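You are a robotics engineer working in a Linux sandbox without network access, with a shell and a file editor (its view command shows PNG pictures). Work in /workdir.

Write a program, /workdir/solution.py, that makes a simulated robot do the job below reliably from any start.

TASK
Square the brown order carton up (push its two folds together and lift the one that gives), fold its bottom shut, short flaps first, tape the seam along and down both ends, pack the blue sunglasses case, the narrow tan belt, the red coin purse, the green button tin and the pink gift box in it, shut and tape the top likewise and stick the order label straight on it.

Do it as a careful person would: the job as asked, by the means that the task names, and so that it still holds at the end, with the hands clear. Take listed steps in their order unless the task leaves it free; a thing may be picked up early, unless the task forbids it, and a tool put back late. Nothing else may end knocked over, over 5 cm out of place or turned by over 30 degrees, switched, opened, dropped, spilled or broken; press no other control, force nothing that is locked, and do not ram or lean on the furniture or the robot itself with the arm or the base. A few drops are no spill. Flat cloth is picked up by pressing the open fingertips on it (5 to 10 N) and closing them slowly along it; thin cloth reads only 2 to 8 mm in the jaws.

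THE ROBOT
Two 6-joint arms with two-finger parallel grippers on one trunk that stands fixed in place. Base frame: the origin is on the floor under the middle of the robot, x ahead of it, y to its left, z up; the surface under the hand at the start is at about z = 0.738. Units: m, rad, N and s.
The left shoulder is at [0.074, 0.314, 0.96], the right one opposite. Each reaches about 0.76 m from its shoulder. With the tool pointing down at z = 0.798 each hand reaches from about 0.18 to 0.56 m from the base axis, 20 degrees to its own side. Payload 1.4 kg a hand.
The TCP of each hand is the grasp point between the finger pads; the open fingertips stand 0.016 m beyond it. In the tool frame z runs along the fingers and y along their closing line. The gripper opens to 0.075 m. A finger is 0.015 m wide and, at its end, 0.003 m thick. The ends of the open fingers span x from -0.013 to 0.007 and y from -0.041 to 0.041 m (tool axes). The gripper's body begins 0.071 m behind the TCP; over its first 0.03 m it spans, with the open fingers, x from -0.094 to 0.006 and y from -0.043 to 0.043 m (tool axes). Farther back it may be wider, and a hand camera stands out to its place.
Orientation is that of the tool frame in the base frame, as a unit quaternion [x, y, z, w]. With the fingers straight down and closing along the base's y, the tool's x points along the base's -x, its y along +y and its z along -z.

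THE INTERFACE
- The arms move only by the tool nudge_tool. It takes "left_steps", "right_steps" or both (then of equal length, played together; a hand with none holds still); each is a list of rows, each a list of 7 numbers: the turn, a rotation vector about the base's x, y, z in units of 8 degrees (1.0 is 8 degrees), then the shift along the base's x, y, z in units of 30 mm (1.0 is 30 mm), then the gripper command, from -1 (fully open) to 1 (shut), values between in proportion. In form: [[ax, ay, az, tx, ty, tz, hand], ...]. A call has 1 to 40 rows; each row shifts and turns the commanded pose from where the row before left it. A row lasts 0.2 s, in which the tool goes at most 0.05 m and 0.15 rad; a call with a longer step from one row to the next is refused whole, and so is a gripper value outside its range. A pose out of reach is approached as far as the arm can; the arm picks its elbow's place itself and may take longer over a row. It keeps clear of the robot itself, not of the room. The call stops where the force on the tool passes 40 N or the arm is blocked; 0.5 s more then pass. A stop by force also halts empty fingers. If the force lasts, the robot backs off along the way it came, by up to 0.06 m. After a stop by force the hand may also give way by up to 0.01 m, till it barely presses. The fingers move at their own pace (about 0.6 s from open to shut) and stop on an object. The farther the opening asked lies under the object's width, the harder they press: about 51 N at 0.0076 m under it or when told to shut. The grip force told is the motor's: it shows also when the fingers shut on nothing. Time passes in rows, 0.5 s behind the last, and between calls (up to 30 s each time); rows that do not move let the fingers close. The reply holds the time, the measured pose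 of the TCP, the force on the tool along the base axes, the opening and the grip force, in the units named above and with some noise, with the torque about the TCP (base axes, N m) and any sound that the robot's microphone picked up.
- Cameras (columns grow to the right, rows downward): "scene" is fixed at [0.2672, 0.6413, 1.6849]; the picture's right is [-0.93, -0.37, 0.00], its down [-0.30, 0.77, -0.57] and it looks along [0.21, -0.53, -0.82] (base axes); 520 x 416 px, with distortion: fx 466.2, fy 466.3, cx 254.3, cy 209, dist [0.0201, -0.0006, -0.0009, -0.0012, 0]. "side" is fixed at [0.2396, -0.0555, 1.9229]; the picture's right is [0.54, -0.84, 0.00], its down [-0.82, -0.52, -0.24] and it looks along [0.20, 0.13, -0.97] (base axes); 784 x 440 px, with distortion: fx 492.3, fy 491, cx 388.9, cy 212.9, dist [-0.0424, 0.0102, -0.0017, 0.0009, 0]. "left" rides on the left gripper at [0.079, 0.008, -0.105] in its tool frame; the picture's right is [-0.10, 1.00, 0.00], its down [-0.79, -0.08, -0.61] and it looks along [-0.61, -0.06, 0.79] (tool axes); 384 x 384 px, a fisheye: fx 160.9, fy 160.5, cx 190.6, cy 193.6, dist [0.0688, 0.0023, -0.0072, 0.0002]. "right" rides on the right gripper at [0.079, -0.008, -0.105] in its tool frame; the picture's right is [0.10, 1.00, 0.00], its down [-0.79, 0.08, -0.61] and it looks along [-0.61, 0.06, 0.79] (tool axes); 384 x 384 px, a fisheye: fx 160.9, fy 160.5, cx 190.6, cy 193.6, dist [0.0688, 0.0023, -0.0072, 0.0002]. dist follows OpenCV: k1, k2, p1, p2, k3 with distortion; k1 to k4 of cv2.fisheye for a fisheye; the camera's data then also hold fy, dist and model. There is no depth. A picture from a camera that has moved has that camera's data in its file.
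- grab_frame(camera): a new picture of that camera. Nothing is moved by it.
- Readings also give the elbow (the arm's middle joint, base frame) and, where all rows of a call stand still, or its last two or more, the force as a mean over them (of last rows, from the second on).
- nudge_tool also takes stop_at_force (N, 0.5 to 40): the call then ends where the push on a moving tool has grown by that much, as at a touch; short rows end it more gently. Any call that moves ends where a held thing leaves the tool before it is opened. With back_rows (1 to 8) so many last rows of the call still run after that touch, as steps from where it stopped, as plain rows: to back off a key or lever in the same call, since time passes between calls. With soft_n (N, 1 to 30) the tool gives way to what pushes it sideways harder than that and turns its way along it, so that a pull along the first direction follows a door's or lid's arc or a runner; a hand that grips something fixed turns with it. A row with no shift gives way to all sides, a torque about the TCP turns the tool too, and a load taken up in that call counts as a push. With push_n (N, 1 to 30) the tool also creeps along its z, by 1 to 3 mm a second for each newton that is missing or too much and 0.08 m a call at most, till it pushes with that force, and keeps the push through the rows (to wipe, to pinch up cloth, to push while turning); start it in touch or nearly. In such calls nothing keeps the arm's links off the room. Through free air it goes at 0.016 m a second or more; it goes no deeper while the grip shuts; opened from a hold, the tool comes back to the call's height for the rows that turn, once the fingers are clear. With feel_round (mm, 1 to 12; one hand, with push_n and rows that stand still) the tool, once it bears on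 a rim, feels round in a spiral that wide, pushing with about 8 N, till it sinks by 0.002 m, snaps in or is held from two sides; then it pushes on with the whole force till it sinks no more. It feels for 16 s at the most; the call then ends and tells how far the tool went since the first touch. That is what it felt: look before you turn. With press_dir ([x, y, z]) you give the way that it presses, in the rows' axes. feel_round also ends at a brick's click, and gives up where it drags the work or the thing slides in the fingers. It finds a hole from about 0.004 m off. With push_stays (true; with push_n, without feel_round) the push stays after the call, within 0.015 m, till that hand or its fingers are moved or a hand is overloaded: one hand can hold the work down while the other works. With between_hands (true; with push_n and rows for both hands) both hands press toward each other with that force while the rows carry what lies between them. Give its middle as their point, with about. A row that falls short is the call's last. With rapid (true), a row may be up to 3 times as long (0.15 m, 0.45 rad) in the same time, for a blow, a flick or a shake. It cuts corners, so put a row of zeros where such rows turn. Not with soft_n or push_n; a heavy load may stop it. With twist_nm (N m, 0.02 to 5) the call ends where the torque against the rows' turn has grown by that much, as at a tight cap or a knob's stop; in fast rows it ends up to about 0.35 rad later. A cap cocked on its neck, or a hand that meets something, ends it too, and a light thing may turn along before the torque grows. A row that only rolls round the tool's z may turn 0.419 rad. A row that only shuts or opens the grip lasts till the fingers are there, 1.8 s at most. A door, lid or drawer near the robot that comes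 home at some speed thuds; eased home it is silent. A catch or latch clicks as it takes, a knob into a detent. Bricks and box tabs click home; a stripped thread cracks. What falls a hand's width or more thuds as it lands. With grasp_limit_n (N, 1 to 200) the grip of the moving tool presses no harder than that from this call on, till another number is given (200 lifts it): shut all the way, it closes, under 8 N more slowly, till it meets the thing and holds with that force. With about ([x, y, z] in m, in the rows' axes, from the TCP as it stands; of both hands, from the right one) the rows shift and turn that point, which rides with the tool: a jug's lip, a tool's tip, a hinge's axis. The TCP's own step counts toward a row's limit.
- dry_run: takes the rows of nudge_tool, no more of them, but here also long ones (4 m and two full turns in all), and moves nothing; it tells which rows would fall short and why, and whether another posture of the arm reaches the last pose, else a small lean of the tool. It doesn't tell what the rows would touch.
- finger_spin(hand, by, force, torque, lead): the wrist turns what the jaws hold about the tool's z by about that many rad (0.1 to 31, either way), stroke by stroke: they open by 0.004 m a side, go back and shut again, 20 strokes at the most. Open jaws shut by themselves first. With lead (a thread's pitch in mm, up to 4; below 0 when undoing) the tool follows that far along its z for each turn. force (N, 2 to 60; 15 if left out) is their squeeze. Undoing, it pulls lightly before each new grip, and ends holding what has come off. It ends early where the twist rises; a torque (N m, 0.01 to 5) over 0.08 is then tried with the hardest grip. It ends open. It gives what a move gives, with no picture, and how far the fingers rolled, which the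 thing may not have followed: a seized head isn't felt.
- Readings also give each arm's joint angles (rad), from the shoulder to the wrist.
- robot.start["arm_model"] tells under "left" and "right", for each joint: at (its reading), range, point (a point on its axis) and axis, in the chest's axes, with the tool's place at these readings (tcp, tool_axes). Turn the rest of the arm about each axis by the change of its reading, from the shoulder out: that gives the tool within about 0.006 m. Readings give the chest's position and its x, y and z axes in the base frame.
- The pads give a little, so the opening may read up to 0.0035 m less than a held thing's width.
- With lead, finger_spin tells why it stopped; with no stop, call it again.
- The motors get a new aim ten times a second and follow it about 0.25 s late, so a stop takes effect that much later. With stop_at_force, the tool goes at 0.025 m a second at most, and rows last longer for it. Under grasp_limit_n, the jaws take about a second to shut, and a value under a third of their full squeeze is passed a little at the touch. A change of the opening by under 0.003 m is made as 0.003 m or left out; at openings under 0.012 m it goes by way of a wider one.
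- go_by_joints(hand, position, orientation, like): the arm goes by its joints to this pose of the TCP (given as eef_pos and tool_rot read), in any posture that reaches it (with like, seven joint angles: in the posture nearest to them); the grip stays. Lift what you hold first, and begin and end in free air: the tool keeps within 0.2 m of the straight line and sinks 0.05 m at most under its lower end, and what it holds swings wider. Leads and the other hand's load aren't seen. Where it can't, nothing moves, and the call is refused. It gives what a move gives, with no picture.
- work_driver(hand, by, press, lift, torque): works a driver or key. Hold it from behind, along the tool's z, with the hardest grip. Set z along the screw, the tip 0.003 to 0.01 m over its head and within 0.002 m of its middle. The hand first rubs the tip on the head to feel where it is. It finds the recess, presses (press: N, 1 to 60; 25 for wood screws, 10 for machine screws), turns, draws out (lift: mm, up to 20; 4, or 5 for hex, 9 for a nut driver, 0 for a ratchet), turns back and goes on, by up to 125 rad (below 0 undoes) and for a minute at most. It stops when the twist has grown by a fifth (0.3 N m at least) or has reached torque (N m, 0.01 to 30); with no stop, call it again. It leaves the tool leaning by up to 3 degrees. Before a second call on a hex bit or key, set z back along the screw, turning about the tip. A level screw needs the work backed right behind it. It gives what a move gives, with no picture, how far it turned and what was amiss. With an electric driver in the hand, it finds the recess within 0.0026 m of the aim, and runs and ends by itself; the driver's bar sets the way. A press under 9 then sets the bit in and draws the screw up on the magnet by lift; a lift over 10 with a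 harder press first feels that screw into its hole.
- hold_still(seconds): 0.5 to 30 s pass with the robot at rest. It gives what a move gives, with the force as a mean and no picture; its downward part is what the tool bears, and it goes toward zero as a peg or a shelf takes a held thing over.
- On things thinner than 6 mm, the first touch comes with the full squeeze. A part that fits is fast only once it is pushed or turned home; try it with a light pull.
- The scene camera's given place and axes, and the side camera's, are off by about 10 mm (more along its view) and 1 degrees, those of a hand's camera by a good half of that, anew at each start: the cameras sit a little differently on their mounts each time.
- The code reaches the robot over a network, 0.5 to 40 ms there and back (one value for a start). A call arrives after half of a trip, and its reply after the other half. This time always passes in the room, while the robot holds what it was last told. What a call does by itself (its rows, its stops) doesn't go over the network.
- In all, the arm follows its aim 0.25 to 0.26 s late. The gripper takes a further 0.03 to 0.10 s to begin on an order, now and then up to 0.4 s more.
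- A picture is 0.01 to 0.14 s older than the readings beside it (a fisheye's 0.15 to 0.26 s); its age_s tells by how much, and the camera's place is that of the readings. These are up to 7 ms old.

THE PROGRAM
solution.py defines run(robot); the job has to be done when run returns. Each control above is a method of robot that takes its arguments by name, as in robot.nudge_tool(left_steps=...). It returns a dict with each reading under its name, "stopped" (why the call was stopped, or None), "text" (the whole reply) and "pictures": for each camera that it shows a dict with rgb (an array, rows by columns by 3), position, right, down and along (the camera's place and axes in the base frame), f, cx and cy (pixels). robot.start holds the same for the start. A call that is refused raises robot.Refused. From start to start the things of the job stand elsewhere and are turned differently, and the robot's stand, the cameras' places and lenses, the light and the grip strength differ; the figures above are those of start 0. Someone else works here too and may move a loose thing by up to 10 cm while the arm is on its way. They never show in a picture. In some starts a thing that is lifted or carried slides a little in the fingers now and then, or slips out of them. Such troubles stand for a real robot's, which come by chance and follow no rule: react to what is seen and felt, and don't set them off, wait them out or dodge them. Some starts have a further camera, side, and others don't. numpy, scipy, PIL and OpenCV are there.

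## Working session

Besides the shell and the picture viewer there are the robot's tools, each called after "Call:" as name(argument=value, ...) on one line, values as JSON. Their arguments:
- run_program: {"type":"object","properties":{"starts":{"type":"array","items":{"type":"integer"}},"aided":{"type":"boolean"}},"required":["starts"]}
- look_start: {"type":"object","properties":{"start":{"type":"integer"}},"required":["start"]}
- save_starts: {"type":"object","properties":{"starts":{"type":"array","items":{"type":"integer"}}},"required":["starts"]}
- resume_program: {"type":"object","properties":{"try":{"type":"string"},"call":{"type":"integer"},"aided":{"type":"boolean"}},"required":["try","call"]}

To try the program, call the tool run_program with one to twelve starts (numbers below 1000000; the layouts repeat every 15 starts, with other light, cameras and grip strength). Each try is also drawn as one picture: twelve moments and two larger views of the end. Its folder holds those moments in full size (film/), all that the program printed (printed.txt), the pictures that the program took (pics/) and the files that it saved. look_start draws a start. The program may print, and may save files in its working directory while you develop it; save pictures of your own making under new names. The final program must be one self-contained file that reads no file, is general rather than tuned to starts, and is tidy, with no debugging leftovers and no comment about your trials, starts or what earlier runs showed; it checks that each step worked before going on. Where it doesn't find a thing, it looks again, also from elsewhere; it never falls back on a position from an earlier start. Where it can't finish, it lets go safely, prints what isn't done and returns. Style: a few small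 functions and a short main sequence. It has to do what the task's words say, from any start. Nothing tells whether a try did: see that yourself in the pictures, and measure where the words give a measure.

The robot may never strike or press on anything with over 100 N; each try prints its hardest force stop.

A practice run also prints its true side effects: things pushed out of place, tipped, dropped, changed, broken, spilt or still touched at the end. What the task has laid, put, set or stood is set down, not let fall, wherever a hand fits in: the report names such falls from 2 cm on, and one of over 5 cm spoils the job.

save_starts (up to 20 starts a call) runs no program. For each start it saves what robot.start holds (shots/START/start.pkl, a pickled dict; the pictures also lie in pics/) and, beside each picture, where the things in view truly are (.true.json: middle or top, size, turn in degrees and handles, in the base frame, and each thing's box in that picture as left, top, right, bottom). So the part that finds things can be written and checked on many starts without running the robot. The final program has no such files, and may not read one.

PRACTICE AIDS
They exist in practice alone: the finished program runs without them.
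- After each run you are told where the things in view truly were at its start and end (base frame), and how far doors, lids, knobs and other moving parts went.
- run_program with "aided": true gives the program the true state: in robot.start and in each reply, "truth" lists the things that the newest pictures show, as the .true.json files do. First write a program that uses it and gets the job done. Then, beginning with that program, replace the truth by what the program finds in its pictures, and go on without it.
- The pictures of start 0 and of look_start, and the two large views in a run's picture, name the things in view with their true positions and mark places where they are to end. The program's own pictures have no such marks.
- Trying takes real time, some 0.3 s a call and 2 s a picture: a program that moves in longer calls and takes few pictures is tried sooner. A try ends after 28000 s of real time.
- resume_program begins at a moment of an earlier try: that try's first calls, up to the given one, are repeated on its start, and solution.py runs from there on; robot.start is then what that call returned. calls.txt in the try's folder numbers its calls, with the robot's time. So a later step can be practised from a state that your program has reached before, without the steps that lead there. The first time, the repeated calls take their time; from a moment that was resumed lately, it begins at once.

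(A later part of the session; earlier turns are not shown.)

```bash
cd /workdir && cat src/40_find.py src/80_label.py src/90_main.py src/55_fold.py
```

```text
# ---------------------------------------------------------------- looking over the table

# The left hand's place, direction and roll; the right hand mirrors it.
SURVEY = [((0.28, 0.52, 0.98), (0.7, 0.1, -1), 0), ((0.43, 0.50, 0.93), (0.9, 0.3, -1), 70),
          ((0.42, 0.38, 0.91), (0.5, -1.0, -1), 20), ((0.30, 0.30, 1.05), (1.0, -1.2, -0.8), -70),
          ((0.44, 0.28, 0.92), (1.0, 0.0, -1), -80), ((0.40, 0.17, 0.90), (0.4, -0.5, -1), -20),
          ((0.42, 0.15, 1.02), (1.0, -0.5, -0.6), 40), ((0.36, 0.25, 0.98), (0.9, 0.5, -1), 20)]


def survey(rig):
    """Looks over the table from many postures and calibrates arms and cameras on the pictures."""
    views = []
    for spot, along, roll in SURVEY:
        mirror = {hand: np.array([1, SIDE[hand], 1]) for hand in HANDS}
        rig.play(rig.arcs(rig.pose, {hand: pointing(spot * mirror[hand], along * mirror[hand], Y)
                                     @ turn(Z, roll * SIDE[hand]) for hand in HANDS}))
        views += rig.look(*HANDS)
    rig.offsets, rig.mounts = calibrate(views)
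    rig.pose = {hand: rig.felt_pose(hand) for hand in HANDS}
    rig.greens = {hand: table_colour([v for v in views if v.hand == hand]) for hand in HANDS}
    for view in views:
        view.green = rig.greens[view.hand]
    return views


def spot(thing, views, spread, least, count=1500):
    """Notes where the pictures show a thing. Tells whether they do."""
    pose, thing.score = fit(views, thing.shape, thing.pose, spread, count)
    if thing.score > least:
        thing.pose = pointing(place(pose), pose[:3, 2], np.cross(pose[:3, 2], pose[:3, 0]))
        thing.views = views
    return thing.score > least


def look_at(rig, pose, outlooks, stray=0.0):
    """A view of a place from each (hand, camera offset); a hand without an offset stays put."""
    views = []
    for hand, offset in outlooks:
        if offset is not None:
            rig.aim(hand, place(pose), offset + stray * RANDOM.uniform((0, -1, 0), 1))
        views += rig.look(hand)
    return views


def find(rig, name, outlooks, spread, least):
    """The pose of a thing, which is looked for from the outlooks and from elsewhere till it shows."""
    thing, carton = rig.things[name], rig.things["carton"]
    for stray in (0, 0.06, 0.1):
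        views = look_at(rig, thing.pose, outlooks, stray)
        if name in ("tray", *GOODS):
            for view in views:
                view.hide(carton.pose, 1.1 * np.sort(carton.edges(), 0)[[0, -1]])
        if spot(thing, views, spread * (1 + 8 * stray), least):
            return thing.pose
    raise Trouble(f"the {name} is not to be seen")


def recheck(rig, name, views):
    """Refines a thing's pose with further views, unless they show that it has been moved."""
    thing = rig.things[name]
    here = fit(views, thing.shape, thing.pose, on_table(0.008, 2), 100)[1]
    if here < max(0.35, fit(views, thing.shape, thing.pose, on_table(0.11, 25))[1] - 0.15):
        raise Trouble(f"the {name} is no longer where it was")
    spot(thing, thing.views + views, on_table(0.01, 4, shear=0.1 * (name == "carton")), 0.4, 300)


def map_table(rig):
    """Finds the flat carton, which gives the table's height, and then all that stands round it."""
    views = survey(rig)

    def add(name, shape, guess, spread):
        rig.things[name] = Thing(shape, guess)
        if not spot(rig.things[name], views, spread, 0.3, 4000):
            hand = LEFT if place(guess)[1] > 0 else RIGHT
            find(rig, name, [(hand, (-0.2, y, 0.4)) for y in (-0.1, 0.1)], spread, 0.4)

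    add("carton", flat_shape(), shift(0.45, 0.05, 0.74), on_table(0.25, 60, 0.03))
    top = place(rig.things["carton"].pose)[2]
    add("table", table_shape(), shift(0.25, 0, top), on_table(0.2, 20) * [1, 0, 1, 1, 1, 1, 1])
    add("board", board_shape(), shift(0.75, 0, top), on_table(0.25, 45))
    add("tape gun", gun_shape(), shift(0.5, -0.35, top + GUN_HEIGHT), on_table(0.25, 60))
    add("label feeder", feeder_shape(), shift(0.5, -0.45, top + FEEDER_HEIGHT), on_table(0.25, 60))
    add("tray", tray_shape(), shift(0.5, 0.5, top), on_table(0.25, 90))


# ---------------------------------------------------------------- the label

PINCHED = shift(0.014 - LABEL[0] / 2)
DROOPING = PINCHED @ turn(Y, 45) @ inverse(PINCHED)
PEELING = shift([0, -0.03, -0.05, -0.05], 0, [0, 0.01, 0.05, 0.12])
LAYING = shift([0.036, 0.036, 0.018, 0.006, 0], 0, [0.1, 0.077, 0.057, 0.034, 0.013])
LEAVING = shift([-0.04, -0.1], 0, [0.013, 0.063])
LABEL_OUTLOOKS = [(LEFT, (x, 0.14, 0.17)) for x in (-0.06, 0.06)]


def pinching(tilt, yaw, side):
    """A grip on the label's free end, in the label's frame."""
    return (PINCHED @ turn(Y, tilt) @ turn(Z, yaw) @ pointing(0 * X, X, side * Z)
            @ inverse(FINGERTIP))


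def label_place(rig):
    """The middle of the near top flap."""
    return rig.things["carton"].pose @ TOP @ shift(0, 0.041)


def peel_label(rig):
    """Draws the label off its feeder with a grip that also serves for laying it down."""
    def cost(tilt, yaw, side):
        grip = pinching(tilt, yaw, side)
        return (lack(rig, RIGHT, feeder.pose @ [grip @ BACK, *(PEELING @ grip)], ["label feeder"], 0.02)
                + lack(rig, RIGHT, label_place(rig) @ LAYING[:-1] @ pinching(35, yaw, side)))

    feeder, rig.opening[RIGHT] = rig.things["label feeder"], 0.035
    find(rig, "label feeder", [(RIGHT, (-0.12, y, 0.18)) for y in (-0.08, 0.1)], on_table(0.11, 30), 0.4)
    choices = [search(cost, (25, 0, side), (20, 50, 0)) for side in (-1, 1)]
    tilt, yaw, side = min(choices, key=lambda values: cost(*values))
    take(rig, RIGHT, "label feeder", pinching(tilt, yaw, side), 0)
    rig.move({RIGHT: feeder.pose @ PEELING @ pinching(tilt, yaw, side)}, 0.04)
    label = rig.things["label"] = Thing(label_shape(DROOPING), feeder.pose)
    rig.carry(RIGHT, "label", pinching(35, yaw, side), np.insert(label.edges(), 3, 0.005, axis=1))


def dabbing(label, x, y, height, press=0):
    return fingertips(LEFT, label, (x, y, height), turn(Z, 200) @ turn(Y, -25), -press * Z)


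def lay_label(rig):
    """Lays the label down from its far end, and holds it there while the fingers slip off it."""
    label, hovering, grip = rig.things["label"], label_place(rig) @ LAYING[0], rig.held[RIGHT].grip
    rig.reach({RIGHT: hovering @ grip})
    label.pose, rig.opening[LEFT] = hovering, 0
    grip = inverse(find(rig, "label", LABEL_OUTLOOKS, on_table(0.02, 12), 0.45)) @ hovering @ grip
    spot(rig.things["carton"], label.views, SHOVED, 0.55)
    label.pose = label_place(rig)
    rig.go(LEFT, dabbing(label.pose, 0.1, 0, 0.05))
    rig.move({RIGHT: label.pose @ LAYING @ grip}, 0.04)
    rig.move({LEFT: [dabbing(label.pose, 0.015, 0, 0.03), dabbing(label.pose, 0.015, 0, 0, 8)]}, 0.06)
    rig.release(RIGHT, 0.008)
    rig.move({RIGHT: label.pose @ LEAVING @ grip}, 0.025)
    rig.move({LEFT: dabbing(label.pose, 0.015, 0, 0.03)})


def stick_label(rig):
    """Presses the label on all over, and checks that it lies straight."""
    if RIGHT in rig.held:
        lay_label(rig)
    target = label_place(rig)
    rig.things["label"] = Thing(label_shape(), target)
    spots = list(itertools.product(np.linspace(0.048, -0.048, 7), (0, -0.026, 0.026)))
    rig.reach({LEFT: dabbing(target, *spots[0], 0.03)})
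    rig.move({LEFT: [dabbing(target, *spot, *step) for spot in spots
                     for step in ((0.015, 0), (0, 7), (0, 7), (0, 7), (0.015, 0), (0.015, 0))]})
    label = find(rig, "label", LABEL_OUTLOOKS, on_table(0.03, 20), 0.45)
    spot(rig.things["carton"], rig.things["label"].views, SHOVED, 0.55)
    if abs(heading(inverse(label_place(rig)) @ label)) > 8:
        raise Defeat("the label has stuck crooked")


# ---------------------------------------------------------------- the job

STEPS = [("finding the things", map_table),
         ("squaring the carton up", square_up),
         ("standing it bottom up", tip_over, spread_on),
         ("folding the short bottom flaps", fold_short_flaps, OPEN),
         ("folding the long bottom flaps", fold_long_flaps, OPEN),
         ("taping the bottom", tape_shut, OPEN),
         ("turning the carton upright", turn_upright),
         ("fetching the tray", fetch_tray),
         *[(f"packing the {name}", pack, name) for name in SLOTS],
         ("putting the tray back", return_tray),
         ("folding the short top flaps", fold_short_flaps, SHUT),
         ("folding the long top flaps", fold_long_flaps, SHUT),
         ("taping the top", tape_shut, SHUT),
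         ("taking the label", peel_label),
         ("sticking it on", stick_label)]


def run(robot):
    rig = Rig(robot)
    for number, (_, *step) in enumerate(STEPS):
        try:
            insist(rig, *step)
        except Defeat as trouble:
            print(f"Stopping: {trouble}. Not done:", ", ".join(name for name, *_ in STEPS[number:]))
            break
    with contextlib.suppress(Trouble):
        let_go(rig)
        for hand in HANDS:
            rig.park(hand)
# ---------------------------------------------------------------- folding the flaps

LEANS = {LEFT: turn(Z, 50) @ turn(Y, -57), RIGHT: turn(Y, -42)}
# How far fingers and card give for each newton, beyond what the motors feel.
UNFELT_GIVE = 0.002


def at_flap(hand, carton, quarter, angle, lean, lever, push=0.0, beyond=0.0, more=0 * Z):
    """Shut fingertips on the outside of an upper flap; `quarter` counts walls from the -x end."""
    long = quarter % 2
    hinge = carton @ turn(Z, 90 * quarter) @ shift(-((WIDTH if long else LENGTH) + CARD) / 2, 0,
                                                    WALL / 2 - 0.005 * (not long))
    inward = turn(Y, angle)[:3, 0]
    return fingertips(hand, hinge, apply(turn(Y, angle), (-CARD / 2 - beyond, 0, lever)), lean,
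                      push * inward + more, -inward)


def at_short_flap(hand, carton, angle, *effort):
    lean = turn(Y, -np.interp(angle, (90, 150), (42, 20)))
    return at_flap(hand, carton, 2 * (hand == LEFT), angle, lean, 0.06, *effort)


def at_long_flap(hand, carton, angle, *effort):
    return at_flap(hand, carton, 1 if hand == LEFT else 3, angle, LEANS[hand], 0.063, *effort)


def sweep(rig, pose_for, angles, *effort):
    """Takes each hand along with its flap from one angle to another."""
    carton = rig.things["carton"].pose
    rig.move({hand: [pose_for(hand, carton, angle, *effort) for angle in np.linspace(*ends, 10)]
              for hand, ends in angles.items()}, 0.06)


def crease(rig, pose_for, angles, sprung, shape):
    """Holds two folded flaps till they have set, lets them spring back, and checks the outcome."""
    carton = rig.things["carton"].pose
    rig.wait(12)
    short = max(norm(place(rig.felt_pose(hand) - pose_for(hand, carton, angles[hand])))
                for hand in HANDS)
    sweep(rig, pose_for, {hand: (angles[hand], sprung) for hand in HANDS})
    rig.move(both(pose_for, carton, sprung, 0, 0.03))
    if short > 0.02:
        raise Trouble("a flap has not gone down")
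    rig.things["carton"].shape = shape
    if effort(find_carton(rig), carton) > 0.03:
        raise Trouble("the carton has slid away instead of folding")


def fold_short_flaps(rig, lower):
    """Creases the short flaps so far that they spring back to level, unless goods are in the way."""
    carton, angles = find_carton(rig), {LEFT: 155, RIGHT: 155 if lower == OPEN else 105}
    rig.opening = dict.fromkeys(HANDS, 0)
    rig.reach(both(at_short_flap, carton, 0, 0, 0.03))
    rig.move(both(at_short_flap, carton, 0), 0.06)
    sweep(rig, at_short_flap, {hand: (0, angles[hand]) for hand in HANDS}, 4)
    crease(rig, at_short_flap, angles, 40, carton_shape(lower, (90, 0)))


def pinning(thrust):
    """A push that holds the carton down; friction on the table takes the rest of the thrust."""
    return np.array([thrust / 2, 0, -19])


def push_flap(rig, hand, folding, backing):
    """Folds a long flap bit by bit; each soft arm pushes the harder, the more it is felt to give."""
    def lag(arm, pose):
        return place(pose @ FINGERTIP - rig.felt_pose(arm) @ FINGERTIP)

    def inward(angle):
        return unit(place(folding(angle) - folding(angle, 0, 0.01)))

    other, stance = OTHER[hand], rig.felt_pose(OTHER[hand])
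    rig.move({hand: folding(0)}, 0.05)
    angle, push, thrust = 10, 7.0, 7.0
    while angle <= 90:
        if max(push, thrust) > 20:
            raise Trouble("a long flap does not give")
        level = np.cos(np.radians(angle))
        sunk = -UNFELT_GIVE * push * level
        rig.move({hand: folding(angle, push, sunk), other: backing(thrust * level)}, 0.05)
        lags = lag(hand, folding(angle, 0, sunk)) @ inward(angle), -lag(other, stance) @ inward(0)
        push, thrust = np.maximum(5, (push, thrust) + 250 * np.array(lags))
        angle += 10 * (sum(lags) < 0.00025 * angle)


def fold_over_tuck(rig):
    """Folds the right long flap while the left hand pins the far short one down on the goods."""
    def tucking(angle, force=0 * Z):
        return at_flap(LEFT, carton @ shift(0, -0.032), 0, angle, turn(Z, 180) @ turn(Y, -30), 0.012,
                       more=apply(turn(Z, 90), force))

    def folding(angle, *effort):
        return at_flap(RIGHT, carton @ shift((angle - 90) / 1800), 3, angle, turn(Y, -64), 0.063, *effort)

    carton = rig.things["carton"].pose
    above = tucking(90) @ shift(z=-0.12)
    rig.reach({RIGHT: folding(0, 0, 0.03), LEFT: above})
    rig.move({LEFT: [tucking(60), tucking(100, pinning(0))]}, 0.06)
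    push_flap(rig, RIGHT, folding, lambda thrust: tucking(100, pinning(thrust)))
    rig.move({LEFT: [tucking(90), above]})


def fold_against_brace(rig):
    """Folds the right long flap while the left hand backs the other one, too low to bend it."""
    def bracing(*effort):
        return at_flap(LEFT, carton, 1, 8, LEANS[LEFT], 0.03, *effort)

    carton = rig.things["carton"].pose
    folding = functools.partial(at_long_flap, RIGHT, carton)
    rig.reach({LEFT: bracing(0, 0.03), RIGHT: folding(0, 0, 0.03)})
    rig.move({LEFT: bracing()}, 0.05)
    push_flap(rig, RIGHT, folding, bracing)


def fold_long_flaps(rig, lower):
    """Creases the long flaps, one hand always holding the light carton while the other folds."""
    def holding(force):
        return at_long_flap(RIGHT, carton, 90, 2, 0, force)

    bring_carton(rig, taping_place(rig), 0.015, lower == SHUT)
    carton, rig.opening = rig.things["carton"].pose, dict.fromkeys(HANDS, 0)
    (fold_against_brace if lower == OPEN else fold_over_tuck)(rig)
    rig.move({RIGHT: [holding(0), holding(pinning(0))]}, 0.06)
    folding = functools.partial(at_long_flap, LEFT, carton)
    rig.go(LEFT, folding(0, 0, 0.03))
    push_flap(rig, LEFT, folding, lambda thrust: holding(pinning(thrust)))
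    crease(rig, at_long_flap, dict.fromkeys(HANDS, 90), 50, carton_shape(lower, AJAR))
```

```bash
cd /workdir && cat src/50_carton.py; cat full.sh gom.sh tr.sh ed.py; ls runs | tail -30
```

```text
# ---------------------------------------------------------------- squaring and turning the carton

DOWN = pointing(0 * X, -Z, Y)
WORKPLACE, SEAM_HEADING = (0.44, 0.02), 158
SHOVED = on_table(0.11, 25, shear=0.25)
ROLLS = np.r_[0, 0, 0:91:15, 90]
# While the carton opens: its angle, the squeeze, the left fold's travel, both hands' lean and
# the left fingertips' height.
OPENING_UP = [(20, 7, 0, 35, -5, 0.001), (35, 6, 0, 35, -8, 0.001), (50, 5, 0, 35, -10, 0.001),
              (65, 5, 0, 35, -10, 0.003), (78, 4, 0.015, 40, -10, 0.008),
              (90, 4, 0.035, 45, -8, 0.012), (105, 3, 0.06, 55, -3, 0.014),
              (120, 3, 0.075, 60, -3, 0.014), (130, 3, 0.08, 60, -3, 0.014)]


def fingertips(hand, base, point, lean, force=0 * Z, face=Z):
    """The tool pose whose fingertips push on a face of `base` at a point, all in its axes.

    Where it would not reach otherwise, the hand leans toward its shoulder.
    """
    point, (force, face) = apply(base, point), [force, face] @ base[:3, :3].T
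    reaching = turn(np.cross(point - arm_base(hand), Z), np.arange(0, 40, 0.5))
    axes = (reaching @ base @ lean @ DOWN)[:, :3, :3]
    stand_off = abs(face @ axes) @ (0.01, 0.003, 0)
    poses = frame(point + np.outer(stand_off, face), axes) @ inverse(FINGERTIP)
    return bearing_on(hand, poses[np.minimum(solve_arm(hand, poses)[1], 0.15).argmax()], force)


def both(pose_for, *values):
    return {hand: pose_for(hand, *values) for hand in HANDS}


def span(rig):
    """How far apart the fingertips of the two hands are."""
    left, right = (place(rig.felt_pose(hand) @ FINGERTIP) for hand in HANDS)
    return norm(left - right)


def resting(rig, poses):
    """The carton's poses, raised or lowered till it stands on the table."""
    lowest = apply(poses, rig.things["carton"].edges())[..., 2].min(-1)
    return shift(z=place(rig.things["table"].pose)[2] - lowest) @ poses


def misplaced(rig, name, pose, margin=0.04, but=()):
    """How much a thing at this pose would crowd the others or hang over the table's edge."""
    edges = rig.things[name].edges()
    crowding = margin - distances(apply(pose, edges), rig.blocks([name, "table", *but])).min()
    overhang = -apply(inverse(rig.things["table"].pose) @ pose, 0.78 * edges)[:, 0].min()
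    return max(0, crowding) + 2 * max(0, overhang)


def free_place(rig, yaw, leeway=0):
    """A pose for the carton with about that heading, in easy reach and with room round it."""
    def pose(x, y, yaw):
        return shift(x, y, height) @ turn(Z, yaw)

    height = place(resting(rig, np.eye(4)))[2]
    return pose(*search(lambda *values: misplaced(rig, "carton", pose(*values)),
                        (*WORKPLACE, yaw), (0.1, 0.15, leeway)))


def facing_place(rig):
    """A free pose in which the carton's long side faces the robot."""
    return free_place(rig, 90 + 110 * place(free_place(rig, 90))[1])


def carton_outlooks(rig, pose):
    above = 0.38 - place(pose - rig.things["table"].pose)[2]
    return [(hand, (-0.11, 0.25 * SIDE[hand], above)) for hand in HANDS]


def find_carton(rig):
    return find(rig, "carton", carton_outlooks(rig, rig.things["carton"].pose), SHOVED, 0.5)


def way_up(carton, views):
    """What the carton seems to turn upward: its dark inside (1), plain card (0) or tape (-1)."""
    low, high = np.sort(apply(carton.pose, carton.edges()), 0)[[0, -1]]
    strip = shift(*(low + high)[:2] / 2, high[2]) @ turn(Z, heading(carton.pose)), -0.09, 0.09
    if np.median([strip_colours(view, *strip)[..., 0] for view in views]) < -0.1:
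        return 1
    return -int(max(np.median(contrast(view, *strip)) for view in views) > 0.3)


def has_become(rig, shape, pose):
    """Tells whether the carton now looks more like this shape and pose than as it did before."""
    def likeness(carton):
        spot(carton, views, SHOVED, 0.5)
        return carton.score + 0.2 * (way_up(carton, views) == round(carton.pose[2, 2]))

    before = rig.things["carton"]
    after = rig.things["carton"] = Thing(shape, pose)
    views = insist(rig, look_at, pose, carton_outlooks(rig, pose))
    rig.things["carton"] = max(before, after, key=likeness)
    return rig.things["carton"] is after


def at_flat(hand, flat, y, z, lean, push=0.0, press=0.0):
    """Shut fingertips at the flat carton, leaning outward; `push` is toward the other hand."""
    return fingertips(hand, flat, (0, y, z - 0.002), turn(X, -lean * SIDE[hand]) @ turn(Y, -8),
                      (0, -push * SIDE[hand], -press))


def slide(rig, name, goal, points, force):
    """Slides a thing over the table under the fingertips, each hand pressing on its point."""
    def on_top(pose, height, press=0, pull=0):
        return {hand: fingertips(hand, pose, point + height * Z, turn(Y, -8),
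                                 pull * unit(point - apply(inverse(goal) @ start, point)) - press * Z)
                for hand, point in points.items()}

    start = rig.things[name].pose
    rig.reach(on_top(start, 0.07))
    rig.move(on_top(start, 0.025))
    rig.move(on_top(start, 0, force), 0.05)
    rig.move(on_top(goal, 0, force, force / 2), 0.07, 0.3)
    rig.move(on_top(goal, 0.07))
    rig.things[name].pose = goal


def slide_flat(rig):
    """Slides the flat carton to where its folds are easy to get at."""
    goal, rig.opening = free_place(rig, 0, 6), dict.fromkeys(HANDS, 0)
    for _ in range(4):
        flat = find_carton(rig)
        if effort(flat, goal) < 0.025:
            return flat
        slide(rig, "carton", goal, {hand: (0, 0.16 * SIDE[hand], 0.008) for hand in HANDS}, 7)
    raise Trouble("the flat carton does not slide")


def square_up(rig):
    """Pushes the folds together, lifts the right one and carries it past square, as it springs."""
    flat, fold = slide_flat(rig), (LENGTH + WIDTH) / 2

    def squeeze(beyond, height, push=0, lift=0.0):
        return {LEFT: at_flat(LEFT, flat, fold + beyond, height, 35, push, push and 3 + push / 8),
                RIGHT: at_flat(RIGHT, flat, -fold - beyond, height + lift, -5, push)}

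    rig.reach(squeeze(0.015, 0.08))
    rig.move(squeeze(0.015, 0.002), 0.1)
    for push in (2, 6, 10):
        rig.move(squeeze(0.001, 0.001, push), 0.04)
    for push in (10, 15, 20, 24, 28):
        rig.move(squeeze(0.001, 0, push, 0.03), 0.06)
    if norm(rig.force(RIGHT)) < 10:
        raise Trouble("the fingers have slipped off a fold")
    for angle, push, travel, left_lean, right_lean, height in OPENING_UP:
        _, far, high = LENGTH * Y + apply(turn(X, angle), WIDTH * Y)
        _, push, press = push * unit((0, far, high))
        left = fold - travel
        rig.move({LEFT: at_flat(LEFT, flat, left + 0.002, height, left_lean, push),
                  RIGHT: at_flat(RIGHT, flat, left - far - CARD, high - CARD, right_lean, push, press)},
                 0.06)
        if span(rig) > np.hypot(far, high) + 0.045:
            rig.move(squeeze(0.001, 0.001, 5), 0.06)
            raise Trouble("the folds do not give")
    rig.wait(25)
    rig.move({RIGHT: shift(0, -0.06, 0.072) @ rig.pose[RIGHT]}, 0.012)
    rig.move({hand: shift(0, 0.04 * SIDE[hand], 0.03) @ rig.pose[hand] for hand in HANDS})
    lying = pointing((0, left - LENGTH / 2 - CARD, WIDTH / 2 + CARD), -X, -Z)
    if not has_become(rig, carton_shape(), flat @ lying):
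        raise Trouble("the carton has not opened")


def spread_on(hand, axle, roll, slant, beyond=0.0, push=0):
    """An open hand that holds an end of the untaped carton square while it rolls with it."""
    side = SIDE[hand]
    axle = axle @ shift(0, side * (END + beyond)) @ turn(Y, roll + slant)
    lean = np.degrees(np.arcsin(0.24 / np.maximum(0.64, -axle[..., 2, 0])))
    axes = -side * (axle @ turn(Z, lean * side))[..., :3, :3]
    tool = pointing(place(axle), axes[..., 1], axes[..., 2]) @ shift(-0.007, 0, -0.016)
    return bearing_on(hand, tool, -side * push * axle[:3, 1]) if push else tool


def shut_on(hand, axle, roll, slant, beyond=0.0, push=0):
    """A shut hand that twirls an end of the taped carton, and needs less room."""
    side = SIDE[hand]
    tool = (axle @ shift(0, side * (END + 0.002 + beyond)) @ turn(Z, side * (slant / 2 - 80))
            @ turn(Y, -76) @ turn(Z, side * (1.1 * roll - 10)) @ DOWN @ inverse(FINGERTIP))
    return bearing_on(hand, tool, -side * push * axle[:3, 1]) if push else tool


def plan_roll(rig, hold):
    """The carton's last pose, the poses of the axle between the hands, and their slant."""
    def plan(x, y, yaw, slant, grip_x, grip_z):
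        poses = resting(rig, shift(x, y) @ turn(Z, yaw) @ turn(Y, ROLLS[2:-1]) @ own)
        way = [start, *(shift(z=0.018) @ [start, *poses]), shift(z=0.002) @ poses[-1]]
        grip = frame(end_wall * (max(-1, grip_x), 0, grip_z))
        return poses[-1], way @ inverse(own) @ grip @ turn(Y, -ROLLS), slant

    def cost(*values):
        end, axles, slant = plan(*values)
        ease = min(rig.ease(hand, [*hold(hand, axles, ROLLS, slant),
                                   *hold(hand, axles, ROLLS, slant, 0.025)[[0, -1]]],
                            ["carton"]).min() for hand in HANDS)
        return misplaced(rig, "carton", end, 0.02) + max(0, 0.02 - ease)

    start = rig.things["carton"].pose
    own = inverse(frame(place(start)) @ turn(Z, heading(start) - 90)) @ start
    end_wall = abs(own[:3, :3]) @ (0, 0.065, 0.04) - rig.opening[LEFT] / 2
    usual = (0.44, 0, 0, 20, -0.7 * (hold is shut_on), 0.55)
    return plan(*search(cost, usual, (0.05, 0.15, 12, 20, 1, 0.45)))


def roll_between(rig, hold, axles, slant):
    """Carries the carton through the axles' poses with an even squeeze, as long as it is felt."""
    beyond, wanted = 0.0, 11 if hold is shut_on else 7
    for axle, roll in zip(axles, ROLLS):
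        squeeze = 0
        while squeeze < 4.5 and beyond > -0.002 * wanted:
            rig.move(both(hold, axle, roll, slant, beyond, wanted), 0.07)
            squeeze = (rig.force(LEFT) - rig.force(RIGHT))[1] / 2
            beyond += 0.0004 * (squeeze - wanted)
        if squeeze < 4.5:
            break
    rig.move(both(hold, axle, roll, slant, 0.025), 0.04)


def tip_over(rig, hold):
    """Squeezes the carton's ends between both hands and rolls it a quarter turn, top away."""
    rig.opening = dict.fromkeys(HANDS, 0.055 * (hold is spread_on))
    find_carton(rig)
    end, axles, slant = plan_roll(rig, hold)
    rig.reach(both(hold, axles[0], 0, slant, 0.025))
    roll_between(rig, hold, axles, slant)
    if not has_become(rig, rig.things["carton"].shape, end):
        raise Trouble("the carton has not rolled over")


def turn_upright(rig):
    """Rolls the carton onto its taped end."""
    rig.things["carton"] = Thing(carton_shape(SHUT), rig.things["carton"].pose @ turn(X, 180))
    for _ in range(2):
        insist(rig, tip_over, shut_on)
    insist(rig, bring_carton, facing_place(rig), 0.035, True)


def steer(rig, goal, pinch):
    """Pinches the standing carton's ends between shut hands and slides it to a pose."""
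    def at_end(hand, pose, beyond=0.0, push=0):
        side, (yaw, lean, roll) = SIDE[hand], postures[hand]
        return fingertips(hand, pose, (side * (END + beyond), nearer, 0.025),
                          turn(Z, yaw - 0.65 * heading(pose)) @ turn(Y, -lean) @ turn(Z, roll),
                          -side * push * X, side * X)

    def crowding(hand, *posture):
        postures[hand] = posture
        return lack(rig, hand, [at_end(hand, pose, 0.03) for pose in (start, goal)], wanted=0.01)

    start, postures = rig.things["carton"].pose, {LEFT: (-97, 34, 97), RIGHT: (29, 61, -50)}
    nearer = np.interp(max(heading(start), heading(goal)), (100, 160), (0.025, 0.05))
    rig.opening = dict.fromkeys(HANDS, 0)
    for hand in HANDS:
        postures[hand] = search(functools.partial(crowding, hand), postures[hand], (15, 15, 40), 100)
    rig.reach(both(at_end, start, 0.03))
    rig.move(both(at_end, start, 0, pinch), 0.04)
    poses = [*blend(start, goal @ turn(Z, 0.1 * (heading(goal) - heading(start))), 10), goal]
    rig.move({hand: [at_end(hand, pose, 0, pinch) for pose in poses] for hand in HANDS}, 0.04)
    rig.move(both(at_end, goal, 0.03), 0.04)
    rig.things["carton"].pose = goal


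def bring_carton(rig, goal, tolerance, taped):
    """Steers the standing carton until it is seen at a pose; untaped, it takes no hard pinch."""
    for leniency in (1, 1, 1.3, 2, 2.7):
        if effort(find_carton(rig), goal) < leniency * tolerance:
            return
        steer(rig, goal, 7 if taped else 4.5)
    raise Trouble("the carton does not slide")


#!/bin/bash
cat > /workdir/solution.py <<F
import sys; sys.path.insert(0,'/workdir')
from seq import *
def run(robot):
    rig=Rig(Spy(robot))
    with open('out.txt','w',1) as f, contextlib.redirect_stdout(f): ${1:-steps(rig)}
F
#!/bin/bash
# gom.sh '{start:(run,call,"statements"),...}'  -> throw-away solution.py that resumes by the start in its folder name
cat > /workdir/solution.py <<F
import sys; sys.path.insert(0,'/workdir')
from seq import *
def run(robot):
    s=int(os.getcwd().split('start')[-1].split('_')[0]);r,n,todo=$1[s]
    rig=load('%03d_start%d'%(r,s),n,robot)
    with open('out.txt','w',1) as f, contextlib.redirect_stdout(f):
        save(rig)
        try: exec(todo,{**globals(),'rig':rig})
        except Trouble as e: print('TROUBLE',e,[f.name for f in __import__('traceback').extract_tb(e.__traceback__)])
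F
#!/bin/bash
for d in runs/$1_start*; do echo "== $d"; grep -E "TROUBLE|GAVE|ALL DONE|LABEL|  tape|!!|  # " $d/out.txt | grep -vE "\['heard: (rip|snap|, )*'\]" | sed "s/'insist', //g;s/'logged', //g;s/, '_play2', 'play'//" | cut -c1-${2:-170} | uniq -f3; done
"""tiny editing helpers"""
import glob
def path(k): return k if '.' in k else glob.glob(f'/workdir/src/{k}*')[0]
def rep(k,*pairs):
    p=path(k);s=open(p).read()
    for a,b in zip(pairs[::2],pairs[1::2]):
        assert a in s,(p,a);s=s.replace(a,b)
    open(p,'w').write(s)
def cut(k,start,end,new):
    p=path(k);s=open(p).read();a=s.index(start);b=s.index(end,a+1) if end else len(s)
    open(p,'w').write(s[:a]+new+s[b:])
093_start70
093_start71
093_start72
093_start73
093_start74
093_start76
093_start78
093_start79
093_start81
094_start69
095_start69
096_start84
096_start88
097_start84
097_start88
098_start88
099_start88
100_start103
100_start104
100_start18
100_start90
100_start91
100_start92
100_start94
100_start95
100_start96
100_start97
100_start98
100_start99
101_start0
```

```bash
cd /workdir && cat solution.py; cat runs/101_start0/printed.txt | cut -c1-900; cat seq.py; cat dev.py
```

```text
def run(robot):
    def go(tag,rows):
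        r=robot.nudge_tool(left_steps=[[*x,-1] for x in rows])
        print(tag,r['time'],r['left_eef_pos'],r['left_tool_rot'],[l for l in r['text'].split('\n') if not l.startswith(('time','left_','right_','chest','taken')) and 'allow' not in l],r['stopped'])
    Z=[0]*6
    print(robot.start['left_eef_pos'])
    go('up 12, back 12',[[0,0,0,0,0,1]]*12+[[0,0,0,0,0,-1]]*12)
    go('still',[Z]*2)
    go('down 1',[[0,0,0,0,0,-1]])
    go('down 2',[[0,0,0,0,0,-1]]*2)
    go('roll 20, back 20',[[0,0,1,0,0,0]]*20+[[0,0,-1,0,0,0]]*20)
    go('still',[Z]*2)
    go('back 4',[[0,0,-1,0,0,0]]*4)
    go('up 30 small',[[0,0,0,0,0,.2]]*30)
    go('up 3 small',[[0,0,0,0,0,.2]]*3)
    go('down 15 small',[[0,0,0,0,0,-.2]]*15)
    raise SystemError
[0.2172, 0.508, 0.9754]
up 12, back 12 1.2 [0.2175, 0.5073, 1.0345] [-0.003, 1.0, 0.005, 0.0] ['left hand out of reach, approached as far as the arm can: row 3 (row 3: joint 4 at its end (1 is at the shoulder); short by 0.03 m and 0.0 rad)'] None
still 2.1 [0.2175, 0.5073, 1.0345] [-0.003, 1.0, 0.005, 0.0] [] None
down 1 2.9 [0.2166, 0.5072, 1.0065] [-0.003, 1.0, 0.003, -0.002] [] None
down 2 3.8 [0.2153, 0.5045, 0.9495] [-0.001, 1.0, 0.004, -0.001] [] None
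roll 20, back 20 12.3 [0.2151, 0.508, 0.9457] [-0.006, 1.0, 0.004, -0.002] [] None
still 13.3 [0.2152, 0.508, 0.9456] [-0.006, 1.0, 0.004, -0.002] [] None
back 4 14.6 [0.2157, 0.5083, 0.946] [0.268, 0.963, 0.006, -0.001] [] None
up 30 small 18.4 [0.2164, 0.5067, 1.0373] [0.27, 0.963, 0.007, 0.0] ['left hand out of reach, approached as far as the arm can: row 16 (row 16: joint 4 at its end (1 is at the shoulder); short by 0.004 m and 0.0 rad)'] None
up 3 small 19.1 [0.2166, 0.5065, 1.0377] [0.272, 0.962, 0.008, 0.001] ['left hand out of reach, approached as far as the arm can: row 1 (row 1: joint 4 at its end (1 is at the shoulder); short by 0.005 m and 0.0 rad)'] None
down 15 small 22.7 [0.2153, 0.5078, 0.9511] [0.271, 0.963, 0.009, 0.002] [] None
Traceback (most recent call last):
  File "solution.py", line 17, in run
    raise SystemError
SystemError
from dev import *
import dev
def inspect(rig,far=True):
    if not isinstance(rig.robot,Spy): return
    C=rig.things['carton'].pose;ims=[]
    for h,t,o in((LEFT,(0,0,.05),(0,-.03,.2)),(LEFT,(.12,0,.02),(.17,-.13*(heading(C)>120),.13)),(RIGHT,(-.12,0,.02),(-.17,.04,.13))):
        rig.park(OTHER[h]) if len(ims)!=1 else 0
        rig.aim(h,apply(C,t),C[:3,:3]@o);v=rig.look(h)[0]
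        F=C@(shift(z=.053) if not t[0] else shift(np.sign(t[0])*.123,0,0)@turn(Z,90*np.sign(t[0]))@turn(X,90))
        ims.append(ortho(v,F,(-.14,.14) if not t[0] else (-.07,.07),(-.09,.09),.0005))
    show(ims,3,'tape.png')
def goods(rig):
    if not isinstance(rig.robot,Spy): return
    F=inverse(true_pose(rig.robot.T,'carton',rig.things['carton'].pose)@FLOOR)
    print('   ',*['%s%s t%s'%(n[-4:],(apply(F,t['centre'])*1000).round().astype(int),t.get('tilt')) for n in SLOTS for t in [rig.robot.T[NAMES[n]]] if norm(apply(F,t['centre']))<.2])
def lb(rig,tag):
    t=rig.robot.T['order label'];C=true_pose(rig.robot.T,'carton',rig.things['carton'].pose)@TOP
    print(tag,(apply(inverse(C),t['centre'])*1000).round(),'yaw %.0f'%((t['yaw']-heading(C))%180-90),'tilt',t['tilt'],t['foot_top_z'])
AFTER_STEP.update(pack=lambda r:r.robot.T and goods(r),stick_label=lambda r:r.robot.T and lb(r,'LABEL'))
"""dev helpers: loads src/*.py into this namespace, wraps the robot to log truth and to checkpoint."""
import glob as _g, pickle, os, time, sys, copy
for _f in sorted(_g.glob('/workdir/src/[0-9]*.py')): exec(compile(open(_f).read(),_f,'exec'))
np.set_printoptions(precision=3,suppress=True,linewidth=200)
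A=np.array;rad=np.radians;deg=np.degrees
NAMES={'sunglasses case':'blue sunglasses case','belt':'narrow tan belt','coin purse':'red coin purse','button tin':'green button tin','gift box':'pink gift box','tape gun':'red tape gun','label':'order label','label feeder':'order label','tray':'cream picking tray'}
class Spy:
    """stands in for robot: counts calls, keeps truth, prints unusual reply lines"""
    def __init__(s,robot,n=0):
        s.r=robot;s.start=robot.start;s.Refused=robot.Refused;s.n=n;s.T={};s.now={};s.took(robot.start,False)
    def took(s,r,show=True):
        if 'truth' in r:
            s.now={t['name'].replace('brown order carton ',''):t for t in r['truth']};s.T.update(s.now)
        extra=[l for l in r['text'].split('\n') if not l.startswith(('time','left_','right_','chest','stops so','taken')) and 'joints allow' not in l]
        if extra and show:print('  #',s.n,extra)
    def __getattr__(s,k):
        if k.startswith('__') or k=='r': raise AttributeError(k)
        def f(**kw):
            s.n+=1;r=getattr(s.r,k)(**kw);s.took(r);return r
        return f
    def __getstate__(s): return dict(n=s.n,T=s.T,now=s.now)
_look=Rig.look
def _look2(s,*hands):
    V=_look(s,*hands);os.makedirs('v',exist_ok=True)
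    for i,v in enumerate(V):
        v.truth=dict(s.robot.now);v.n=s.robot.n-len(V)+1+i;v.things={k:Thing(t.shape,t.pose) for k,t in s.things.items()}
        pickle.dump(v,open('v/%04d.pkl'%v.n,'wb'));cv2.imwrite('v/%04d.png'%v.n,v.rgb[...,::-1])
    return V
Rig.look=_look2
def snap(rig,*cams):
    os.makedirs('v',exist_ok=True)
    for c in cams or ['scene']: cv2.imwrite('v/%04d.png'%(rig.robot.n+1),rig.robot.grab_frame(camera=c)['pictures'][c]['rgb'][...,::-1])
def ang(rig): return ' '.join(''.join(w[0] for w in k.split())+'=%d'%t['now'] for k,t in sorted(rig.robot.now.items()) if 'now' in t and abs(t['now'])>1.9 and not(getattr(rig,'trace',0)==2 and abs(t['now']-90)<4) and k not in('back wall','right wall'))
def st(rig,tag,hands=HANDS):
    c=rig.robot.now.get('brown order carton',{})
    print(rig.robot.n,tag,*[f"{h[0].upper()}{rig.force(h).round().astype(int)}" for h in hands],'|',ang(rig),c.get('centre',''),c.get('yaw',''),c.get('tilt',''),gunst(rig),flush=True)
def gunst(rig):
    if RIGHT not in rig.held or not np.allclose(rig.held[RIGHT].grip,SECOND_GRIP) or not hasattr(rig,'gauge'): return ''
    G=rig.felt_pose(RIGHT)@inverse(SECOND_GRIP);top=rig.things['carton'].pose@shift(z=WALL/2+CARD/2);F=inverse(top)@G@ROLLER;t=rig.robot.now.get('red tape gun')
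    mm=lambda v:(A(v)*1000).round().astype(int)
    return 'roller %s lam %.0f tilt %.0f'%(mm(place(F)),deg(np.arctan2(-F[0,0],-F[2,0])),deg(F[2,2]))+(' inhand %s %s'%tuple(mm(apply(inverse(G)@rig.gauge,[t['centre'],t['handles'][0]]))) if t else '')+' Ltip %s'%mm(place(inverse(top)@rig.felt_pose(LEFT)@FINGERTIP))
def save(rig,*more):
    pickle.dump((rig,*more),open('ck%d.pkl'%rig.robot.n,'wb'));print('CK',rig.robot.n,'t=%.0f'%rig.reading['time'])
def fixkeys(r):
    RIG[0]=r;r.held={h:l for h,l in getattr(r,'held',{}).items() if isinstance(l,Load)};[t.__dict__.setdefault(k,v) for t in r.things.values() for k,v in(('home',None),('score',0))]
    if 'label feeder' not in r.things: r.things['label feeder']=r.things.pop('label')
def load(run,n,robot=None):
    x=pickle.load(open(_g.glob(f'/workdir/runs/{run}*/ck{n}.pkl')[0],'rb'))
    x[0].__dict__.setdefault('held',{});x[0].trace=0;fixkeys(x[0]);[t.__dict__.setdefault('views',[]) for t in x[0].things.values()]
    if robot:
        T=x[0].robot.T;x[0].robot=Spy(robot,n);x[0].robot.T={**T,**x[0].robot.T}
    return x if len(x)>1 else x[0]
def view(run,n): return pickle.load(open(_g.glob(f'/workdir/runs/{run}*/v/{n:04d}.pkl')[0],'rb'))
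def dmm(a,b): d=difference(a,b);return '%s %s'%((d[:3]*1000).round().astype(int),deg(d[3:]).round(1))
_play=Arms.play
def _play2(s,paths,**o):
    for h,P in paths.items():
        q,m=solve_arm(h,A(P))
        if m.min()<0.02: print('!! reach',s.robot.n+1,h,m.argmin(),len(P),m.min().round(2),q[m.argmin()])
    r=None
    try: _play(s,paths,**o)
    except Trouble as e: r=e
    with open('log.pkl','ab') as f: pickle.dump(dict(n=s.robot.n,opening=dict(s.opening),sent=dict(s.sent),pose=dict(s.pose),felt={h:s.felt_pose(h) for h in HANDS},truth=s.robot.now,r={k:v for k,v in s.reading.items() if k not in('pictures','truth')}),f)
    if getattr(s,'trace',0): st(s,sys._getframe(2).f_code.co_name)
    if r: raise r
Arms.play=_play2
def log(run):
    out=[]
    with open(_g.glob(f'/workdir/runs/{run}*/log.pkl')[0],'rb') as f:
        while True:
            try: out.append(pickle.load(f))
            except EOFError: return out
def ortho(v,F,xr,yr,res=0.0005,grid=0.02):
    """picture of the plane z=0 of frame F; x to the right, y up"""
    x,y=np.meshgrid(np.arange(*xr,res),np.arange(yr[1],yr[0],-res))
    p=v.pixels(apply(F,np.stack([x,y,0*x],-1))).astype(np.float32)
    im=cv2.remap(v.rgb,p[...,0],p[...,1],cv2.INTER_CUBIC)
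    if grid:
        for gx in np.arange(-1,1,grid):
            for gy in np.arange(-1,1,grid):
                cv2.circle(im,(int(round((gx-xr[0])/res)),int(round((yr[1]-gy)/res))),1 if min(abs(gx),abs(gy))>1e-6 else 2,(0,0,255),-1)
    return im
def show(ims,cols=2,to='/workdir/tmp/a.png'):
    rows=[np.hstack(ims[i:i+cols]) for i in range(0,len(ims),cols)];W=max(r.shape[1] for r in rows)
    cv2.imwrite(to,np.vstack([np.pad(r,((0,0),(0,W-r.shape[1]),(0,0))) for r in rows])[...,::-1])
def overlay(v,shape,pose,k=2):
    im=v.rgb.copy();im[v.clear==0]//=2;im=cv2.resize(im,None,fx=k,fy=k,interpolation=2)
    for c,w,p,*f in shape.marks:
        if f: d=apply(inverse(pose),place(v.pose))-p;p=p[dot(d,f[0])*dot(d,f[1])<0]
        for q in (v.pixels(apply(pose,p))+.5)*k-.5: cv2.circle(im,q.round().astype(int).tolist(),1,(0,0,255) if w>0 else (255,0,255),-1)
    return im
def true_pose(T,name,near):
    """truth in the frame convention of the program (the symmetric variant nearest to `near`)"""
    if name=='carton':
        c=T.get('brown order carton');w=T.get('back wall')
        if not(c and w): return None
        if w['now']>170: return frame(w['pivot'][:2]+[c['foot_top_z'][0]])@turn(Z,deg(np.arctan2(-w['axis'][1],-w['axis'][0])))@shift(0,.205,0)
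        F=pointing((A(c['centre'])+w['centre'])/2,w['axis'],np.cross(w['axis'],A(w['pivot'])-w['centre']));V=A([F@turn(a,d) for a,d in((X,0),(X,180),(Y,180),(Z,180))])
    elif NAMES.get(name) in T:
        t=T[NAMES[name]];F=frame(t['centre'])@turn(Z,t['yaw'])
        if name in GOODS or name=='tray': F=F@shift(z=-t['size'][2]/2)
        V=F@turn(Z,np.arange(0,360,1 if name in('belt','button tin') else 90))
    else: return None
    return V[effort(near,V).argmin()]
_spot=spot;_fit=fit;LAST={}
def fit(views,shape,*a):
    if not views: return a[0],1
    r=_fit(views,shape,*a);len(views)==1 and print('  [%.2f]'%r[1],end='');LAST['fit']=r
    if len(views)<6 and os.path.isdir('v'): show([overlay(v,shape,r[0]) for v in views],3,'v/fit%04d.png'%views[-1].n)
    return r
def spot(t,views,*a):
    if not views: return True
    rig=RIG[0];name=next((k for k,v in rig.things.items() if v is t),'carton');conf=sys._getframe(1).f_code.co_name=='likeness'
    before=t.pose;ok=_spot(t,views,*a);T={};t.skew=deg(LAST['fit'][0][:3,0]@LAST['fit'][0][:3,1])
    if conf: print('  (up %d: %.2f, looks %d)'%(round(t.pose[2,2]),t.score,way_up(t,views)),end='');return ok
    for v in views:T.update(v.truth)
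    F=true_pose(T,name,t.pose);G=getattr(rig,'gauge',None)
    if G is None and F is not None and ok: rig.__dict__.setdefault('pairs',[]).append((place(F),place(t.pose)))
    if G is not None or not ok or name in('board','table') or not T:
        print('  see',rig.robot.n,name,'%.2f'%LAST['fit'][1],'' if ok else 'NO',place(t.pose)[:2],'%.0f'%heading(t.pose),'skew %.0f'%t.skew if abs(t.skew)>.1 else '','moved %.0f'%(1000*norm(place(before)-place(t.pose))),'err '+dmm(G@F,t.pose) if F is not None and G is not None else '',flush=True)
    if G is None and name=='tray' and hasattr(rig,'pairs'):
        a,b=map(A,zip(*rig.pairs));ca,cb=(a-a.mean(0))@[1,1j,0],(b-b.mean(0))@[1,1j,0]
        rig.gauge=frame(b[0])@turn(Z,deg(np.angle((cb*ca.conj()).sum())))@frame(-a[0]);print('  gauge',dmm(np.eye(4),rig.gauge),((apply(rig.gauge,a)-b)[1:,:2]*1000).round().ravel())
    return ok
RIG=[None];_insist=insist
def insist(rig,step,*d):
    def logged(rig,*d):
        try: r=step(rig,*d)
        except Trouble as e:
            print('TROUBLE',rig.robot.n,e,[f.name for f in __import__('traceback').extract_tb(e.__traceback__)][1:]);st(rig,'  state');snap(rig)
            rig.troubles=getattr(rig,'troubles',0)+1
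            if rig.troubles>=getattr(rig,'patience',5): raise Abort()
            raise
        st(rig,'DONE '+step.__name__);AFTER_STEP.get(step.__name__,len)(rig) if step.__name__ in AFTER_STEP else 0;save(rig);return r
    return _insist(rig,logged,*d)
class Abort(Exception): pass
AFTER_STEP={}
def steps(rig,first=0,last=99):
    RIG[0]=rig;rig.troubles=0
    try:
        for i,(name,*s) in list(enumerate(STEPS))[first:last]: print('STEP',i,name);insist(rig,*s)
        if last==99: let_go(rig);[rig.park(h) for h in HANDS];print('ALL DONE')
    except (Abort,Trouble,Defeat) as e: print('GAVE UP',e)
def why(s,h,P):
    q,m=solve_arm(h,P);M,R=s.balls(h,P);o=[]
    for k,b in [*[(k,t.blocks()) for k,t in s.things.items()],('body',BODY)]:
        d=distances(M,b)-R
        if k=='body': d[:7]=1
        if d.min()<.012:o.append('%s #%d %.0f'%(k,d.argmin(),1000*d.min()))
    return '%s room %.2f %s %s all %.0f'%(h,m,q.round(1) if m<.1 else '',o,1000*s.clearance(h,P,other=s.pose[OTHER[h]]))
_go=Rig.go
def _go2(s,h,goals):
    try: return _go(s,h,goals)
    except Trouble: print('  WHY goal',why(s,h,np.reshape(goals,(-1,4,4))[0]),'| from',why(s,h,s.pose[h]));raise
Rig.go=_go2
def wire(v,shape,pose,k=4,size=700):
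    E=edge_points(shape.blocks,12);px=(v.pixels(apply(pose,E))+.5)*k-.5;im=cv2.resize(v.rgb,None,fx=k,fy=k,interpolation=2)
    for q in px: cv2.circle(im,q.round().astype(int).tolist(),1,(0,0,255),-1)
    c=(px.min(0)+px.max(0))/2;r=int(np.ptp(px,axis=0).max()+60)
    return cv2.resize(cv2.getRectSubPix(im,(r,r),tuple(c)),(size,size),interpolation=cv2.INTER_AREA)
```

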